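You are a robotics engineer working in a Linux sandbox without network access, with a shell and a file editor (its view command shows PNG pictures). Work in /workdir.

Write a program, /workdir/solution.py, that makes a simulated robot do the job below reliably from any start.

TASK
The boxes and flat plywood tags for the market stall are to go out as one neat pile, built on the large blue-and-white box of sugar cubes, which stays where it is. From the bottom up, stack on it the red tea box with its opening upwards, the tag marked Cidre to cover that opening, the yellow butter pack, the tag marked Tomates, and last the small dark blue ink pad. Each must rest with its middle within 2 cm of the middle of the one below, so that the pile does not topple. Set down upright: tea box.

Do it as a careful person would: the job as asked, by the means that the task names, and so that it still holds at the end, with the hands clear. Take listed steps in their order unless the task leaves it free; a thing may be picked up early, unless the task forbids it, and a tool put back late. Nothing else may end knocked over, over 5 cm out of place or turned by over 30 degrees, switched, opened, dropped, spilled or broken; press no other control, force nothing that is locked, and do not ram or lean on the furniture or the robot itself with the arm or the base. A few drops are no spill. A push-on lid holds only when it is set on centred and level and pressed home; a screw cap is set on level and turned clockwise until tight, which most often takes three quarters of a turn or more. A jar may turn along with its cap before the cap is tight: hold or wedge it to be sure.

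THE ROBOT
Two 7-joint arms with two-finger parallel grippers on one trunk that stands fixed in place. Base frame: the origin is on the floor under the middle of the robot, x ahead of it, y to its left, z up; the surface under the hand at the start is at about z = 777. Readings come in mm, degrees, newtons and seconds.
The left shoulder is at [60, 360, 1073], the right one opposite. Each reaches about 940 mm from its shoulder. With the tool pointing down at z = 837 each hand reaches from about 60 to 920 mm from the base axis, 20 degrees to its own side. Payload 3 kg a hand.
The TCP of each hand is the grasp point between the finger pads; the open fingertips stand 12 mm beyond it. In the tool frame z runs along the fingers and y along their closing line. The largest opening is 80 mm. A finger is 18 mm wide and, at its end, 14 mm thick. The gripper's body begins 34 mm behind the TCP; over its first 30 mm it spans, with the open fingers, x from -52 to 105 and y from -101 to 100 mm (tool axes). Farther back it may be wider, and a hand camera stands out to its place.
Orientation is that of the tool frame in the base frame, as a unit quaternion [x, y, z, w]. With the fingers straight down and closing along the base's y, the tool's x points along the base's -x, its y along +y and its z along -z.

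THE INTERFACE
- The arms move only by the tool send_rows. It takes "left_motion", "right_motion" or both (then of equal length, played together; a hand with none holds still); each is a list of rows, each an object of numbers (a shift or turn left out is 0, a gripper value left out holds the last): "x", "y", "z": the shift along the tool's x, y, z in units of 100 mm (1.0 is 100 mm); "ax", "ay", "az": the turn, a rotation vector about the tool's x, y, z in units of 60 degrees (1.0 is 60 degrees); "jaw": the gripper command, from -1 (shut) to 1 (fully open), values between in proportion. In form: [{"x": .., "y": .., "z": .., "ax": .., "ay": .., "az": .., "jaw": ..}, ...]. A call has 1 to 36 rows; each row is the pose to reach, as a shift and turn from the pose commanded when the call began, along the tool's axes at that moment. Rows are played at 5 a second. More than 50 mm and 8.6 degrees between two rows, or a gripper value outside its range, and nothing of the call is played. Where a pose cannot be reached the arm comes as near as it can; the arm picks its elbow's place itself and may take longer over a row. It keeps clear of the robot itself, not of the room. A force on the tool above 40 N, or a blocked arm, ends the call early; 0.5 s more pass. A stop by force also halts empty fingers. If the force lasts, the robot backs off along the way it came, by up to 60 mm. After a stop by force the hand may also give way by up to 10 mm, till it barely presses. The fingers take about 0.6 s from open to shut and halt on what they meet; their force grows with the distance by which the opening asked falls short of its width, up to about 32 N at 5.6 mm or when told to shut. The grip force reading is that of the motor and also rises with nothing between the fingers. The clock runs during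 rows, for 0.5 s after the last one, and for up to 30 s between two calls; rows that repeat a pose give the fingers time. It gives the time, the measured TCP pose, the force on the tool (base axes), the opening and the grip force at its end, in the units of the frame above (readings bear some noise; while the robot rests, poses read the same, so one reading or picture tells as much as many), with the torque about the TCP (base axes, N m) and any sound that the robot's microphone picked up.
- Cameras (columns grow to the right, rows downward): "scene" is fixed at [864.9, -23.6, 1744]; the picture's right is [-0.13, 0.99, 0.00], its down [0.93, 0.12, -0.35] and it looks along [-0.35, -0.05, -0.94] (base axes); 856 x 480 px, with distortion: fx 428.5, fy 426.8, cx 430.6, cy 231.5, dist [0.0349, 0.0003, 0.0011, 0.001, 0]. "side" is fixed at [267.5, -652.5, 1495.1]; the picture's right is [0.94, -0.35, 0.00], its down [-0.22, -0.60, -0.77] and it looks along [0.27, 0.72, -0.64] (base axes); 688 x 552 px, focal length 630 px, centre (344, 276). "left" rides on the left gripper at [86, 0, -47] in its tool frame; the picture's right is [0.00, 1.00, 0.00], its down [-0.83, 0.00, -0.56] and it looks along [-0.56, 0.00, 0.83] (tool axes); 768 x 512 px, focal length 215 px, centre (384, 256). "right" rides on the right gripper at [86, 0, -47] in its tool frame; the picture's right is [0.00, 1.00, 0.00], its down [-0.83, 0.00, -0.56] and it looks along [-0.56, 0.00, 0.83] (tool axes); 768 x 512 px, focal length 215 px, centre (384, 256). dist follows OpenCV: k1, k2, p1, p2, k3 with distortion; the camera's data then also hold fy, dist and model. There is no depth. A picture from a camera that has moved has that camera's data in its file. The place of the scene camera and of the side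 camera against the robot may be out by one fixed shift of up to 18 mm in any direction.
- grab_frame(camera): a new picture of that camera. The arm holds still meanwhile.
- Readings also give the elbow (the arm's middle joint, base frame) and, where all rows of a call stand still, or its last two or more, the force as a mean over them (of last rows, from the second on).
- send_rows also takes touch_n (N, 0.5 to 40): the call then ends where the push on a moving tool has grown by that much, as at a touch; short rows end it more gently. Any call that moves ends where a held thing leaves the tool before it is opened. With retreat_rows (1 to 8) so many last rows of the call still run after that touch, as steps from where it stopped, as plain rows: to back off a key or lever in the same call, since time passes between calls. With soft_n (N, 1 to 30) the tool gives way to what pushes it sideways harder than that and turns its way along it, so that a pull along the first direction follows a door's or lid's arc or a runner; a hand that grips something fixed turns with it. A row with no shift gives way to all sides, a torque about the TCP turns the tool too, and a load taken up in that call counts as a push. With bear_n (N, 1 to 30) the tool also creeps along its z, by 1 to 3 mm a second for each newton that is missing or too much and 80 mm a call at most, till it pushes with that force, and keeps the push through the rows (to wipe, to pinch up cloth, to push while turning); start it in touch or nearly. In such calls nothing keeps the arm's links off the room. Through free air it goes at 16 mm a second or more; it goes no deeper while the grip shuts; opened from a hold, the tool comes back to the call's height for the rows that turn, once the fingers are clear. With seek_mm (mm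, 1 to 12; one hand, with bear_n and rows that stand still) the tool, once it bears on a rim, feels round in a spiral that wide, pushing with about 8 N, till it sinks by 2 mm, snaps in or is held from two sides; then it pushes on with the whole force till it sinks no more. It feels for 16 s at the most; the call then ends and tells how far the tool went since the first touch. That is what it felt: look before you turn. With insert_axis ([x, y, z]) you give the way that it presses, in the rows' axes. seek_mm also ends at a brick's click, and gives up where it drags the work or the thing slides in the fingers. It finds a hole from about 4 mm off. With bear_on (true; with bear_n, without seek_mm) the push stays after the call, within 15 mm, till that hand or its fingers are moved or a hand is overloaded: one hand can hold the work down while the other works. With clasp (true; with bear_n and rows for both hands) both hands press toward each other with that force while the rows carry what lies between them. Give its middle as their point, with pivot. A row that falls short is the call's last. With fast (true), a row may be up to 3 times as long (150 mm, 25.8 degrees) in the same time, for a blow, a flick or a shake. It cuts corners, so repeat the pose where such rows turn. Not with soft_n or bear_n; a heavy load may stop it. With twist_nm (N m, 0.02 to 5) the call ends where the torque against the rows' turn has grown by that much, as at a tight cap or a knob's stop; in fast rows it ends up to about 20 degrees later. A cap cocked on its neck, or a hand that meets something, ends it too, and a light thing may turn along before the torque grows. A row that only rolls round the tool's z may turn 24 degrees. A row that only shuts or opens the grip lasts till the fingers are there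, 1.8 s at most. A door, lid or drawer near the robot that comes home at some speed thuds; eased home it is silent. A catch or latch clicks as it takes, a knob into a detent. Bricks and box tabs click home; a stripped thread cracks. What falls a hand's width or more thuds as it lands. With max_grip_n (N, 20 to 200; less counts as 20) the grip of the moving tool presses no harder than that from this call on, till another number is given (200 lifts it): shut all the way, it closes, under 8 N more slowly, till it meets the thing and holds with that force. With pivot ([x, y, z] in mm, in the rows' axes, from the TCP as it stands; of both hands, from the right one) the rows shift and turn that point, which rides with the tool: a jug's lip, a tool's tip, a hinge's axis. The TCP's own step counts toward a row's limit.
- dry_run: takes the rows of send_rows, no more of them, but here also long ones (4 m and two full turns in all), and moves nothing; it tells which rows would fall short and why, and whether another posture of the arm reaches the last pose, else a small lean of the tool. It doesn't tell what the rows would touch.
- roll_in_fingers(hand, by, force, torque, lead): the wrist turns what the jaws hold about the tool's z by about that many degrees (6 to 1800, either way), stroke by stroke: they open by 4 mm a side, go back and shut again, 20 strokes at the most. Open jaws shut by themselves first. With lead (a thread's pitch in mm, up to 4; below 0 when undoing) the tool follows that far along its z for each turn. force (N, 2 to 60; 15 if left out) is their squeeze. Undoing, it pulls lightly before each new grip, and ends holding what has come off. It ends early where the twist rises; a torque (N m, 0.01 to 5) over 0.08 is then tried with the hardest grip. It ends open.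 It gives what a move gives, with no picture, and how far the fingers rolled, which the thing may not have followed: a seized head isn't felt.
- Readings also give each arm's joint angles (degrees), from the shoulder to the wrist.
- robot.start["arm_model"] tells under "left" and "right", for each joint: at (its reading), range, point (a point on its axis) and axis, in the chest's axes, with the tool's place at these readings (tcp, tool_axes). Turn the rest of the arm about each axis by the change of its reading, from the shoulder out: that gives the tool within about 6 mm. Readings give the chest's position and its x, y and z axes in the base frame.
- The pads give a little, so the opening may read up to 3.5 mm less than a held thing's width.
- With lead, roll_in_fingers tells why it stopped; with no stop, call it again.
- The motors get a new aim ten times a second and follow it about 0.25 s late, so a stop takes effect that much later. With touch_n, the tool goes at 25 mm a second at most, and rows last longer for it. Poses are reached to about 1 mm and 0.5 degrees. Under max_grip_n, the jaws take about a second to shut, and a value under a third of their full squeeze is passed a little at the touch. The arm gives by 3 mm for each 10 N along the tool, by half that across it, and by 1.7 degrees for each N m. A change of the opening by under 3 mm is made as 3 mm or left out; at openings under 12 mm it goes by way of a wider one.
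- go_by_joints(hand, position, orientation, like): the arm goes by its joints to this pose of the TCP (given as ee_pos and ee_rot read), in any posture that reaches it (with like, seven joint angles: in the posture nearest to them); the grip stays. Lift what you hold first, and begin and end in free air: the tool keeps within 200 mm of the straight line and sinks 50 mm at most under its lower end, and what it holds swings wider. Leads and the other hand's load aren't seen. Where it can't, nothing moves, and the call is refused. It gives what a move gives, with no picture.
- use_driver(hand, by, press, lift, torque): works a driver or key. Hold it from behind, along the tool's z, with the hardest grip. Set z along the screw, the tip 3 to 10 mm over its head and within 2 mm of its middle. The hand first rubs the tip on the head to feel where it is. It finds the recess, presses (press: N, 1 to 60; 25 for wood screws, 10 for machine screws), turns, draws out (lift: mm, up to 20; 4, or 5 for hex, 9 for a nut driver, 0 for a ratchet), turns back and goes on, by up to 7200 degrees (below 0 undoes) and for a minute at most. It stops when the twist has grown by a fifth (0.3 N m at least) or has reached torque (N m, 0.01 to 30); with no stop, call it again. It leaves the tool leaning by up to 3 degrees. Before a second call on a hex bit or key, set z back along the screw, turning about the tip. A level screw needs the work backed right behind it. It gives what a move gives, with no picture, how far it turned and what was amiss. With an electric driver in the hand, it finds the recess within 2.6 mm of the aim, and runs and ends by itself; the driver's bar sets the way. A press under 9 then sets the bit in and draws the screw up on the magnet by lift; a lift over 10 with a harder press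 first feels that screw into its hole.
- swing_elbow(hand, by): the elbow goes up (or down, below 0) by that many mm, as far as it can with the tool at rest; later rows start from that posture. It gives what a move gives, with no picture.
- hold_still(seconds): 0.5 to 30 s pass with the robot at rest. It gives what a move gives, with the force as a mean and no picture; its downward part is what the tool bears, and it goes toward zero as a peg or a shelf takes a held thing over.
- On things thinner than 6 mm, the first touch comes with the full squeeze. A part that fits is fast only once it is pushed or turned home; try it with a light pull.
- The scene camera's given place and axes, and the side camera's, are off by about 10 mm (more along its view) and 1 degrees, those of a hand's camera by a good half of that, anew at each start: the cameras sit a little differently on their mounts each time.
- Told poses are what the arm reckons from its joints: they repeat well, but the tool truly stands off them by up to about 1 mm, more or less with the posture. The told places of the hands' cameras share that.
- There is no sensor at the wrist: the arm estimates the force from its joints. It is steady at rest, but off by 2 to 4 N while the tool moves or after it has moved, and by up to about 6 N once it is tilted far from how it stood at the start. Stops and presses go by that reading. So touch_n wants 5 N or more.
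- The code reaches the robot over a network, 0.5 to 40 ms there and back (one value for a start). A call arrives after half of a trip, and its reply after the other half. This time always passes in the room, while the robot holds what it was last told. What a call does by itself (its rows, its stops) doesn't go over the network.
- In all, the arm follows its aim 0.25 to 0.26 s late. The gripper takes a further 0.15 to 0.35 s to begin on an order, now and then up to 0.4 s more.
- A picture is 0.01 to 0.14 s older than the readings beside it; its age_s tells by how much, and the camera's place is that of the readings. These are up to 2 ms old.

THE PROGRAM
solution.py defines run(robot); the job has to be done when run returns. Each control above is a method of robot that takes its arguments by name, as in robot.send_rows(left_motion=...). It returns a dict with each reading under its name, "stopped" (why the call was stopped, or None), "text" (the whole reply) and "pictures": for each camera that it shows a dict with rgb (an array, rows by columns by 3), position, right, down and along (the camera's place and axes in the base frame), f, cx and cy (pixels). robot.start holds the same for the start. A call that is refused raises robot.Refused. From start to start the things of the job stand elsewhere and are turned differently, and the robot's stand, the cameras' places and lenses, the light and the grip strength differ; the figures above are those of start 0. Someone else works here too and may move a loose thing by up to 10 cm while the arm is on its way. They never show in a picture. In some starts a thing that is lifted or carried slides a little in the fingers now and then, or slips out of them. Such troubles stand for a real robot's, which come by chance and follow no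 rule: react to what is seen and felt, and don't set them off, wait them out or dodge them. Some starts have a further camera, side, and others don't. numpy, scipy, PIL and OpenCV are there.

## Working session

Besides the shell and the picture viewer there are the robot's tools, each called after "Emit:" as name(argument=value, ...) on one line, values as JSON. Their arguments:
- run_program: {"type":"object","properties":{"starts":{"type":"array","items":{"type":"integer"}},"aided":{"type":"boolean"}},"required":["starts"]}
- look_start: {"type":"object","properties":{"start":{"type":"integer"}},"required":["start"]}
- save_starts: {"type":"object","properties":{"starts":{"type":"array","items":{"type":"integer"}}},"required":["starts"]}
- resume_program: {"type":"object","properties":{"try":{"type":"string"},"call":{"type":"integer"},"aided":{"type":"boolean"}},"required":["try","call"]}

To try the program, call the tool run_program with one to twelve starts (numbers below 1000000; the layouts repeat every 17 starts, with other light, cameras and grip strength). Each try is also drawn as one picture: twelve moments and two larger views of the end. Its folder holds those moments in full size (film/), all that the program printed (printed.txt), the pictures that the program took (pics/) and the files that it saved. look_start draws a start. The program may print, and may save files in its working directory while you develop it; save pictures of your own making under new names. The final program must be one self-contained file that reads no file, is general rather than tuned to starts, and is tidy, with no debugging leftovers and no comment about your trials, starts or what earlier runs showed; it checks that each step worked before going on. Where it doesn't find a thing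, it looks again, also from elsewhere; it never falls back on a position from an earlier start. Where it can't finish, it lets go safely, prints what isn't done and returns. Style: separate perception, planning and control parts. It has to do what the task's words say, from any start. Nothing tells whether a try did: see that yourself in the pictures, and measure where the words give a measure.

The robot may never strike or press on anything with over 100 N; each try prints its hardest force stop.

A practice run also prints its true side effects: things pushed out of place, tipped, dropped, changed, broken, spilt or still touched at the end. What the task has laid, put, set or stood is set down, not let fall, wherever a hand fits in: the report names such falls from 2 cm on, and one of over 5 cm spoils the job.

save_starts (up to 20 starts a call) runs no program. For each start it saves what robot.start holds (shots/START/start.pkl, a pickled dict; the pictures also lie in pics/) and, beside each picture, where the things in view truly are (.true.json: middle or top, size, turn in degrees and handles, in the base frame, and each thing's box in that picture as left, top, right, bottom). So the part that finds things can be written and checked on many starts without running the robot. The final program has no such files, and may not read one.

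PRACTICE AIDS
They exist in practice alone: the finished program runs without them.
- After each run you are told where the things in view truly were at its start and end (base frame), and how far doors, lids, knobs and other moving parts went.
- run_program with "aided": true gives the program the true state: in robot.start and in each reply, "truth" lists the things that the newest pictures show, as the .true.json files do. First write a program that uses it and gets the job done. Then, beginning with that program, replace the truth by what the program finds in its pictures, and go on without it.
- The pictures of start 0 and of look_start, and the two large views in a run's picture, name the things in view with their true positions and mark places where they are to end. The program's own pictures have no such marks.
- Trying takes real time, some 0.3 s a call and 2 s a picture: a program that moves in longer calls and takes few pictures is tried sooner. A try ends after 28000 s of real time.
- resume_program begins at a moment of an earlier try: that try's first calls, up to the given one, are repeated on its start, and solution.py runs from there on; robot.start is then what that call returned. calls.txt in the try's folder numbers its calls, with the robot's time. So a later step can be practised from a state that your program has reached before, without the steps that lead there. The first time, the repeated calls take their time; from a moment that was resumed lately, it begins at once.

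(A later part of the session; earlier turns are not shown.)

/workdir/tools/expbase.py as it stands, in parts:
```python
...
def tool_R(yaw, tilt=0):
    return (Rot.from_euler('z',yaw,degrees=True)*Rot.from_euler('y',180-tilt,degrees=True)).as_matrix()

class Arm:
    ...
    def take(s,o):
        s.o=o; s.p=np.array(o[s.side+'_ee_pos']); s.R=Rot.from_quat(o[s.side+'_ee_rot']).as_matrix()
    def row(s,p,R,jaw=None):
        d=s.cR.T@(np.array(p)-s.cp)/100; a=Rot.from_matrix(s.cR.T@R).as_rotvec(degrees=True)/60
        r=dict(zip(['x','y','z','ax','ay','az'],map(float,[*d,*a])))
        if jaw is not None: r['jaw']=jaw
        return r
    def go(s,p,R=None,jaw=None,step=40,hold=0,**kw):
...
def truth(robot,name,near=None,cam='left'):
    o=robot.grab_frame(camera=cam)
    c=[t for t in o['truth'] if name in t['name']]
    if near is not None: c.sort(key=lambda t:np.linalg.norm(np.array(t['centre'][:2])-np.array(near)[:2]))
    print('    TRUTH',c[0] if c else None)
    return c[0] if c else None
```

View /workdir/runs/004_start6/film.png

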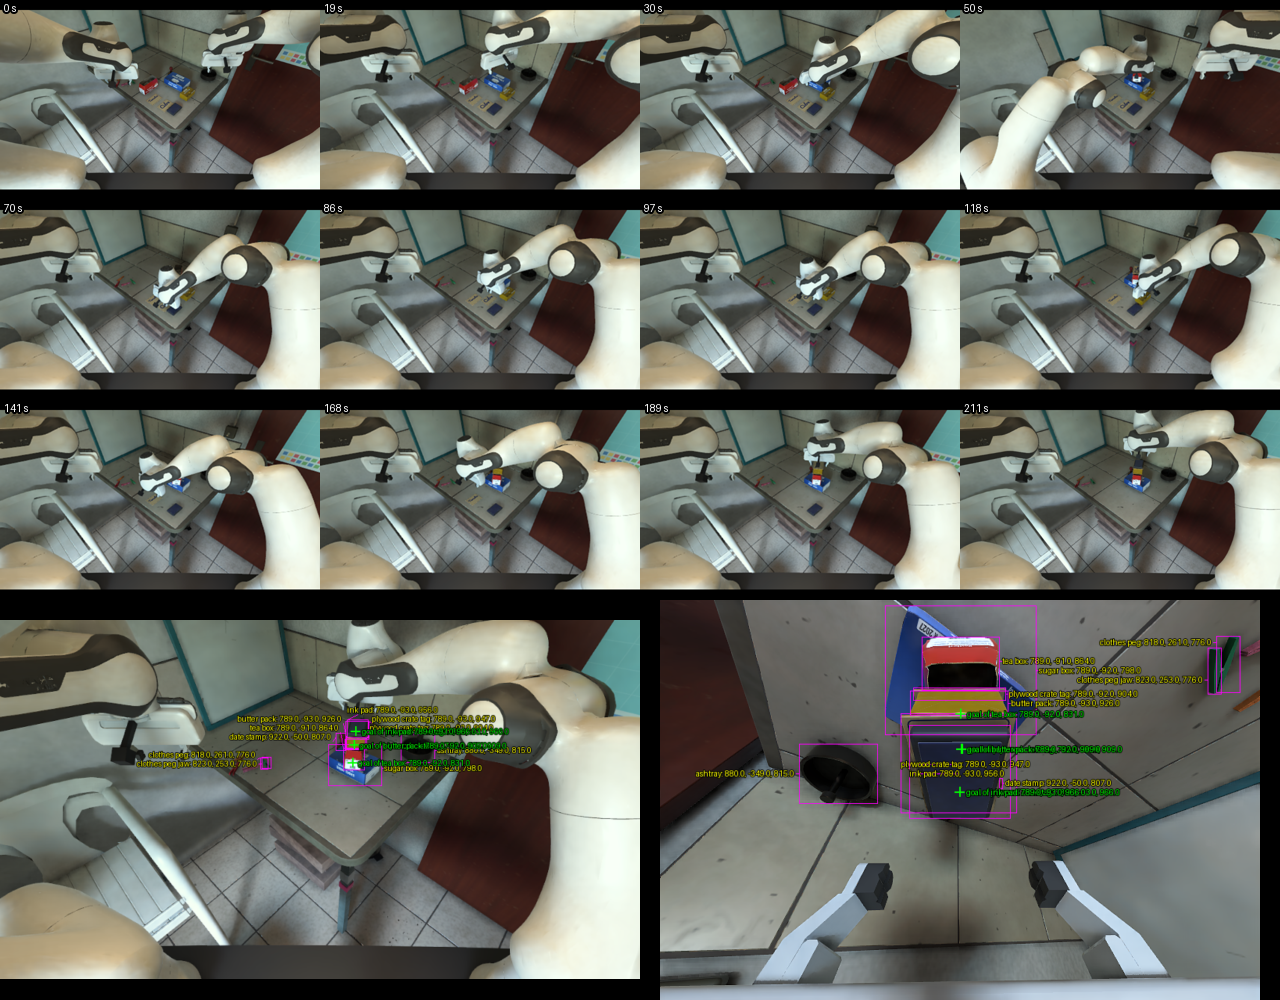

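```bash
cd /workdir; mkdir -p data; cat > tools/keep.sh <<'E'
#!/bin/bash
for d in /workdir/runs/*_start*; do n=$(basename $d); if [ -f $d/log0.pkl ] && [ ! -d /workdir/data/$n ]; then mkdir /workdir/data/$n; mv $d/*.pkl /workdir/data/$n/; fi; done
E
chmod +x tools/keep.sh; tools/keep.sh; du -sh data; cp tools/expbase.py solution.py; sed -i "s/^        print('go'.*/        if o['stopped'] and 'as much as' not in o['stopped']: print('   STOP',o['stopped'][:110],o.get('heard'),s.p)/; s/^    print('    TRUTH'.*//" solution.py; cat >> solution.py <<'E'
def run(robot):
    R=Arm(robot,'right'); L=Arm(robot,'left'); Z=np.array([0,0,1.])
    L.go([410,360,1130])
    t=[t for t in robot.start['truth'] if 'tag' in t['name']][0]
    tz=t['foot_top_z'][0]; yaw=t['yaw']; a=np.array([np.cos(np.radians(yaw)),np.sin(np.radians(yaw)),0]); b=np.array([-a[1],a[0],0])
    tag=np.array(t['centre']); tag[2]=tz; home=tag.copy()
    R.go(tag+Z*130,tool_R(yaw))
    k=0
    for jaw in (-1,-0.4):
      for mode,f in [('bear',6),('dwell',6),('dwell',10),('dwell',15),('pos',2),('pos',4)]:
        for rep in range(2):
            k+=1
            goal=home+(a*70+b*20)*(k%2)
            R.go(tag+Z*24,jaw=jaw,hold=2)
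            R.go(tag+Z*8,step=1.5,touch_n=5)
            z=R.p[2]; end=goal.copy(); end[2]=z
            if mode=='bear': o=R.go(end,step=6,bear_n=f)
            elif mode=='dwell':
                rows=[R.row(R.cp,R.cR)]*5+[R.row(R.cp+(end-R.cp)*q,R.cR) for q in np.linspace(0,1,16)]
                o=robot.send_rows(right_motion=rows,bear_n=f); R.take(o)
                if o['stopped']: print(o['stopped'][:100])
            else:
                o=R.go(R.cp-Z*f); print('      F',o['right_wrist_force']); o=R.go(end-Z*f,step=6)
            if mode!='pos': R.cp=R.p.copy()
            R.go(R.cp+Z*30)
            t=truth(robot,'tag',tag,'right'); n=np.array(t['centre']); n[2]=tz
            print('jaw',jaw,mode,f,'want',np.linalg.norm(goal-tag).round(),'err',np.linalg.norm(goal-n).round(1),'yaw',t['yaw'],'F',o['right_wrist_force'],'z',z-tz)
            tag=n
    for lean in (0,6,12):
      for up in (0,1,1.8):
        R.go(tag+Z*40,tool_R(t['yaw'],lean),jaw=1,hold=3)
        R.go(tag+Z*21); R.go(tag+Z*5,step=1.5,touch_n=5); z=R.p[2]
        R.go(R.cp+Z*up)
        R.go(R.cp,jaw=-1,max_grip_n=20,hold=1); z2=R.p[2]
        R.go(R.cp+Z*30,step=10); o=R.go(R.cp+Z*130,step=25)
        t=truth(robot,'tag',tag,'right')
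        print('lean',lean,'up',up,'touch',round(z-tz,1),'grip z',round(z2-tz,1),'w',o['right_grip_width'],t['foot_top_z'],t['tilt'],R.p[2])
        if o['right_grip_width']>65:
            R.go([*R.cp[:2],z2+8]); R.go([*R.cp[:2],z2],step=4,touch_n=8)
        R.go(R.cp,jaw=1,hold=1); R.go(R.cp+Z*30)
        t=truth(robot,'tag',tag,'right'); tag[:2]=t['centre'][:2]
    print(' '*2500)
E
```

```text
116M	data
```

Emit:
run_program(starts=[14,31], aided=true)

```text
start 14: the program ran to its end; ended at 301 s after 243 calls; force stops 4, the hardest at 125 N; side effects: none; picture: runs/005_start14/film.png
truly, at the start (base frame, mm): tea box middle [844.0, 120.0, 824.0], turned -38.0 degrees; sugar box middle [694.0, -169.0, 812.0], turned 150.0 degrees; plywood crate tag middle [463.0, -112.0, 787.0], turned -38.0 degrees; butter pack middle [705.0, -322.0, 805.0], turned -38.0 degrees; plywood crate tag middle [578.0, 20.0, 787.0], turned -38.0 degrees; ink pad middle [548.0, -276.0, 792.0], turned -38.0 degrees; sink light switch middle [813.0, -451.0, 1127.0], turned to -0.0 degrees (shut 0.0, open 50.0); clothes peg jaw middle [692.0, 175.0, 790.0], turned to -0.0 degrees (shut 0.0, open 17.0); clothes peg middle [700.0, 179.0, 790.0], turned -58.0 degrees; clothes peg middle [727.0, 134.0, 790.0], turned 37.0 degrees; clothes peg jaw middle [732.0, 127.0, 790.0], turned to -0.0 degrees (shut 0.0, open 17.0); clothes peg jaw middle [687.0, 235.0, 790.0], turned to -0.0 degrees (shut 0.0, open 17.0); clothes peg middle [689.0, 244.0, 790.0], turned -8.0 degrees; brown door handle middle [689.0, -646.0, 1057.0], turned to -0.0 degrees (shut 0.0, open 35.0); clothes peg jaw middle [757.0, 230.0, 790.0], turned to -0.0 degrees (shut 0.0, open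 17.0); clothes peg middle [762.0, 238.0, 790.0], turned -28.0 degrees
truly, at the end (base frame, mm): tea box middle [844.0, 120.0, 824.0], turned -38.0 degrees; sugar box middle [694.0, -169.0, 812.0], turned 150.0 degrees; plywood crate tag middle [466.0, -112.0, 787.0], turned -38.0 degrees; butter pack middle [705.0, -322.0, 805.0], turned -38.0 degrees; plywood crate tag middle [578.0, 20.0, 787.0], turned -38.0 degrees; ink pad middle [548.0, -276.0, 792.0], turned -38.0 degrees; clothes peg jaw middle [732.0, 127.0, 790.0], turned to -0.0 degrees (shut 0.0, open 17.0); clothes peg middle [727.0, 134.0, 790.0], turned 37.0 degrees; clothes peg jaw middle [692.0, 175.0, 790.0], turned to -0.0 degrees (shut 0.0, open 17.0); clothes peg middle [700.0, 179.0, 790.0], turned -58.0 degrees; date stamp middle [851.0, -168.0, 821.0], turned -38.0 degrees
truly, parts that move: sink light switch turns from 0 (shut) to 50 (open) degrees: -0 at the start, -0 to -0 on the way, -0 at the end; clothes peg jaw turns from 0 (shut) to 17 (open) degrees: -0 at the start, -0 to -0 on the way, -0 at the end; clothes peg jaw turns from 0 (shut) to 17 (open) degrees: -0 at the start, -0 to -0 on the way, -0 at the end; clothes peg jaw turns from 0 (shut) to 17 (open) degrees: -0 at the start, -0 to -0 on the way, -0 at the end; brown door handle turns from 0 (shut) to 35 (open) degrees: -0 at the start, -0 to -0 on the way, -0 at the end; clothes peg jaw turns from 0 (shut) to 17 (open) degrees: -0 at the start, -0 to -0 on the way, -0 at the end

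start 31: the program ran to its end; ended at 305 s after 245 calls; force stops 2, the hardest at 49 N; side effects: none; picture: runs/005_start31/film.png
truly, at the start (base frame, mm): tea box middle [844.0, 120.0, 824.0], turned -38.0 degrees; sugar box middle [694.0, -169.0, 812.0], turned 150.0 degrees; plywood crate tag middle [463.0, -112.0, 787.0], turned -38.0 degrees; butter pack middle [705.0, -322.0, 805.0], turned -38.0 degrees; plywood crate tag middle [578.0, 20.0, 787.0], turned -38.0 degrees; ink pad middle [548.0, -276.0, 792.0], turned -38.0 degrees; sink light switch middle [813.0, -451.0, 1127.0], turned to -0.0 degrees (shut 0.0, open 50.0); clothes peg jaw middle [692.0, 175.0, 790.0], turned to -0.0 degrees (shut 0.0, open 17.0); clothes peg middle [700.0, 179.0, 790.0], turned -58.0 degrees; clothes peg jaw middle [687.0, 235.0, 790.0], turned to -0.0 degrees (shut 0.0, open 17.0); clothes peg middle [689.0, 244.0, 790.0], turned -8.0 degrees; brown door handle middle [689.0, -646.0, 1057.0], turned to -0.0 degrees (shut 0.0, open 35.0); clothes peg middle [727.0, 134.0, 790.0], turned 37.0 degrees; clothes peg jaw middle [732.0, 127.0, 790.0], turned to -0.0 degrees (shut 0.0, open 17.0); clothes peg jaw middle [757.0, 230.0, 790.0], turned to -0.0 degrees (shut 0.0, open 17.0); clothes peg middle [762.0, 238.0, 790.0], turned -28.0 degrees
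truly, at the end (base frame, mm): tea box middle [844.0, 120.0, 824.0], turned -38.0 degrees; sugar box middle [694.0, -169.0, 812.0], turned 150.0 degrees; plywood crate tag middle [470.0, -107.0, 787.0], turned -39.0 degrees; butter pack middle [705.0, -322.0, 805.0], turned -38.0 degrees; plywood crate tag middle [578.0, 20.0, 787.0], turned -38.0 degrees; ink pad middle [548.0, -276.0, 792.0], turned -38.0 degrees; clothes peg jaw middle [732.0, 127.0, 790.0], turned to -0.0 degrees (shut 0.0, open 17.0); clothes peg middle [727.0, 134.0, 790.0], turned 37.0 degrees; clothes peg jaw middle [692.0, 175.0, 790.0], turned to -0.0 degrees (shut 0.0, open 17.0); clothes peg middle [700.0, 179.0, 790.0], turned -58.0 degrees; date stamp middle [851.0, -168.0, 821.0], turned -38.0 degrees; clothes peg jaw middle [687.0, 235.0, 790.0], turned to -0.0 degrees (shut 0.0, open 17.0); clothes peg middle [689.0, 244.0, 790.0], turned -8.0 degrees; ashtray middle [806.0, -395.0, 829.0], turned -38.0 degrees; clothes peg jaw middle [757.0, 230.0, 790.0], turned to -0.0 degrees (shut 0.0, open 17.0)
truly, parts that move: sink light switch turns from 0 (shut) to 50 (open) degrees: -0 at the start, -0 to -0 on the way, -0 at the end; clothes peg jaw turns from 0 (shut) to 17 (open) degrees: -0 at the start, -0 to -0 on the way, -0 at the end; clothes peg jaw turns from 0 (shut) to 17 (open) degrees: -0 at the start, -0 to -0 on the way, -0 at the end; brown door handle turns from 0 (shut) to 35 (open) degrees: -0 at the start, -0 to -0 on the way, -0 at the end; clothes peg jaw turns from 0 (shut) to 17 (open) degrees: -0 at the start, -0 to -0 on the way, -0 at the end; clothes peg jaw turns from 0 (shut) to 17 (open) degrees: -0 at the start, -0 to -0 on the way, -0 at the end
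```

```bash
cd /workdir; cat runs/005_start*/printed.txt | cut -c1-150
```

```text
jaw -1 bear 6 want 73.0 err 10.4 yaw -38.0 F [-2.3, 3.0, 5.1] z 15.899999999999977
jaw -1 bear 6 want 62.0 err 15.5 yaw -38.0 F [3.7, -0.7, 5.0] z 15.600000000000023
jaw -1 dwell 6 want 57.0 err 13.6 yaw -38.0 F [-5.2, 4.1, 9.2] z 15.700000000000045
jaw -1 dwell 6 want 59.0 err 9.2 yaw -38.0 F [4.3, -0.3, 6.7] z 15.700000000000045
jaw -1 dwell 10 want 64.0 err 4.2 yaw -38.0 F [-5.8, 3.7, 11.3] z 15.799999999999955
jaw -1 dwell 10 want 69.0 err 2.8 yaw -38.0 F [5.7, -0.9, 12.4] z 15.799999999999955
jaw -1 dwell 15 want 72.0 err 4.2 yaw -38.0 F [-7.0, 3.5, 15.2] z 15.600000000000023
jaw -1 dwell 15 want 75.0 err 4.5 yaw -38.0 F [8.3, -1.4, 15.0] z 15.600000000000023
      F [-0.7, -1.9, 5.2]
jaw -1 pos 2 want 70.0 err 15.0 yaw -37.0 F [-1.9, 2.7, 8.6] z 15.799999999999955
      F [-1.6, -1.4, 5.5]
jaw -1 pos 2 want 58.0 err 12.0 yaw -37.0 F [3.6, 0.4, 6.6] z 15.600000000000023
      F [-3.0, -0.4, 11.9]
jaw -1 pos 4 want 61.0 err 2.8 yaw -37.0 F [-5.7, 3.9, 11.1] z 15.700000000000045
      F [-2.8, 0.0, 11.0]
jaw -1 pos 4 want 70.0 err 3.0 yaw -37.0 F [5.1, -0.6, 8.8] z 15.799999999999955
   STOP stopped in row 6 (right hand): the force on the tool passed its limit at 40 N (the readings are from after the None [ 488.7 -122.6  800.8]
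jaw -0.4 bear 6 want 70.0 err 60.2 yaw -37.0 F [-1.3, 4.6, 3.1] z 15.600000000000023
jaw -0.4 bear 6 want 13.0 err 3.2 yaw -37.0 F [4.6, 1.7, 7.6] z 15.700000000000045
jaw -0.4 dwell 6 want 70.0 err 19.5 yaw -37.0 F [-2.9, 1.9, 4.5] z 15.700000000000045
jaw -0.4 dwell 6 want 53.0 err 7.1 yaw -38.0 F [3.8, -1.9, 7.1] z 15.799999999999955
jaw -0.4 dwell 10 want 66.0 err 6.9 yaw -37.0 F [-3.9, 2.3, 8.2] z 15.700000000000045
jaw -0.4 dwell 10 want 66.0 err 1.4 yaw -38.0 F [4.2, 1.2, 10.2] z 15.799999999999955
jaw -0.4 dwell 15 want 72.0 err 2.9 yaw -37.0 F [-5.6, 4.4, 15.4] z 15.799999999999955
jaw -0.4 dwell 15 want 75.0 err 2.8 yaw -38.0 F [7.4, -2.6, 15.1] z 15.799999999999955
      F [-1.7, 1.1, 7.2]
jaw -0.4 pos 2 want 72.0 err 14.9 yaw -38.0 F [-3.4, 3.8, 8.9] z 15.799999999999955
      F [-1.7, -0.1, 6.7]
jaw -0.4 pos 2 want 58.0 err 14.3 yaw -38.0 F [3.8, -1.5, 7.8] z 15.799999999999955
      F [-3.4, -2.4, 9.3]
   STOP stopped in row 4 (right hand): the force on the tool passed its limit at 125 N (the readings are from after th None [ 491.4 -119.   800.7]
jaw -0.4 pos 4 want 59.0 err 48.9 yaw -38.0 F [-2.1, -0.1, 4.7] z 15.600000000000023
      F [-3.7, 0.1, 12.7]
jaw -0.4 pos 4 want 24.0 err 3.0 yaw -38.0 F [4.6, 0.6, 8.8] z 15.700000000000045
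lean 0 up 0 touch 12.7 grip z 12.7 w 69.1 [945.0, 948.0] 0 957.6
lean 0 up 1 touch 12.7 grip z 13.9 w 69.1 [945.0, 949.0] 0 958.7
   STOP stopped in row 4 (right hand): the held thing left the tool; the commanded pose is now the measured one None [ 464.3 -112.4  806.8]
   STOP stopped in row 1 (right hand): the force on the tool passed its limit at 82 N (the readings are from after the None [ 465.7 -112.2  800.6]
lean 0 up 1.8 touch 12.7 grip z 15.6 w 0.0 [785.0, 788.0] 0 960.3
lean 6 up 0 touch 13.5 grip z 13.5 w 69.1 [945.0, 948.0] 0 958.3
lean 6 up 1 touch 13.6 grip z 14.7 w 69.1 [945.0, 948.0] 0 959.1
lean 6 up 1.8 touch 13.6 grip z 15.3 w 68.8 [946.0, 949.0] 0 960.3
lean 12 up 0 touch 14.5 grip z 14.5 w 68.8 [945.0, 949.0] 0 959.2
lean 12 up 1 touch 14.1 grip z 15.4 w 68.8 [946.0, 949.0] 0 960.3
   STOP stopped in row 1 (right hand): the force on the tool passed its limit at 49 N (the readings are from after the None [ 467.2 -112.6  802.4]
lean 12 up 1.8 touch 14.4 grip z 17.4 w 0.0 [785.0, 788.0] 0 962.5
                                                                                                                                                      
jaw -1 bear 6 want 73.0 err 17.1 yaw -38.0 F [-4.3, 0.5, 5.7] z 16.700000000000045
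jaw -1 bear 6 want 56.0 err 5.1 yaw -38.0 F [2.2, -2.8, 8.1] z 16.600000000000023
jaw -1 dwell 6 want 68.0 err 11.4 yaw -38.0 F [-5.4, 0.3, 8.2] z 16.399999999999977
jaw -1 dwell 6 want 62.0 err 2.0 yaw -38.0 F [2.7, -2.8, 5.8] z 16.799999999999955
jaw -1 dwell 10 want 71.0 err 2.4 yaw -38.0 F [-6.7, 1.5, 11.3] z 16.399999999999977
jaw -1 dwell 10 want 72.0 err 3.2 yaw -38.0 F [3.9, -2.5, 10.7] z 16.700000000000045
jaw -1 dwell 15 want 70.0 err 4.2 yaw -38.0 F [-8.8, 2.4, 14.8] z 16.799999999999955
jaw -1 dwell 15 want 75.0 err 5.0 yaw -38.0 F [6.5, -3.4, 14.8] z 17.100000000000023
      F [-1.3, -1.5, 4.6]
jaw -1 pos 2 want 70.0 err 17.6 yaw -38.0 F [-5.0, -0.2, 5.3] z 16.5
      F [-1.0, -0.7, 5.5]
jaw -1 pos 2 want 56.0 err 4.1 yaw -38.0 F [2.2, -1.3, 3.7] z 16.600000000000023
      F [-3.5, -3.5, 9.4]
   STOP stopped in row 10 (right hand): the force on the tool passed its limit at 40 N (the readings are from after th None [ 510.4 -129.6  801.6]
jaw -1 pos 4 want 69.0 err 23.8 yaw -38.0 F [-0.8, -1.3, 1.4] z 16.600000000000023
      F [-3.6, -2.5, 9.7]
jaw -1 pos 4 want 49.0 err 3.2 yaw -38.0 F [4.3, -2.8, 7.4] z 16.700000000000045
jaw -0.4 bear 6 want 70.0 err 13.2 yaw -38.0 F [-4.7, 1.6, 7.7] z 16.700000000000045
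jaw -0.4 bear 6 want 60.0 err 3.0 yaw -38.0 F [3.3, -2.4, 5.9] z 16.600000000000023
jaw -0.4 dwell 6 want 70.0 err 10.4 yaw -38.0 F [-3.2, 0.4, 4.8] z 16.600000000000023
jaw -0.4 dwell 6 want 62.0 err 3.6 yaw -39.0 F [2.9, -2.6, 8.3] z 16.700000000000045
jaw -0.4 dwell 10 want 69.0 err 3.4 yaw -38.0 F [-6.2, 1.3, 10.4] z 16.700000000000045
jaw -0.4 dwell 10 want 71.0 err 2.2 yaw -38.0 F [4.2, -3.6, 10.2] z 16.600000000000023
jaw -0.4 dwell 15 want 71.0 err 3.4 yaw -38.0 F [-7.5, 1.3, 14.8] z 16.399999999999977
stopped in row 8 (right hand): the force on the tool passed its limit at 49 N (the readings are from
jaw -0.4 dwell 15 want 74.0 err 74.3 yaw -38.0 F [-2.1, -1.0, -0.8] z 16.5
      F [-1.4, -1.9, 4.1]
jaw -0.4 pos 2 want 3.0 err 1.4 yaw -38.0 F [2.5, 0.2, 2.9] z 16.799999999999955
      F [-1.5, -0.8, 5.3]
jaw -0.4 pos 2 want 72.0 err 3.6 yaw -39.0 F [2.8, -2.6, 4.3] z 16.600000000000023
      F [-3.6, -3.1, 10.1]
jaw -0.4 pos 4 want 69.0 err 2.0 yaw -39.0 F [-6.1, 1.3, 6.4] z 16.700000000000045
      F [-4.3, -2.4, 7.7]
jaw -0.4 pos 4 want 71.0 err 3.2 yaw -39.0 F [3.9, -2.5, 9.2] z 16.700000000000045
lean 0 up 0 touch 13.8 grip z 13.8 w 69.0 [946.0, 949.0] 0 958.6
lean 0 up 1 touch 14.0 grip z 14.7 w 69.0 [945.0, 948.0] 0 959.2
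lean 0 up 1.8 touch 13.8 grip z 15.1 w 69.0 [947.0, 950.0] 0 961.0
lean 6 up 0 touch 14.6 grip z 14.6 w 69.0 [946.0, 949.0] 0 959.7
lean 6 up 1 touch 14.5 grip z 15.5 w 69.0 [945.0, 948.0] 0 960.2
lean 6 up 1.8 touch 14.6 grip z 17.3 w 0.0 [785.0, 788.0] 0 961.4
lean 12 up 0 touch 15.1 grip z 15.1 w 69.0 [945.0, 948.0] 0 959.7
lean 12 up 1 touch 15.1 grip z 16.2 w 69.0 [945.0, 949.0] 0 961.0
lean 12 up 1.8 touch 15.1 grip z 16.4 w 69.0 [946.0, 949.0] 0 961.7
                                                                                                                                                      
```

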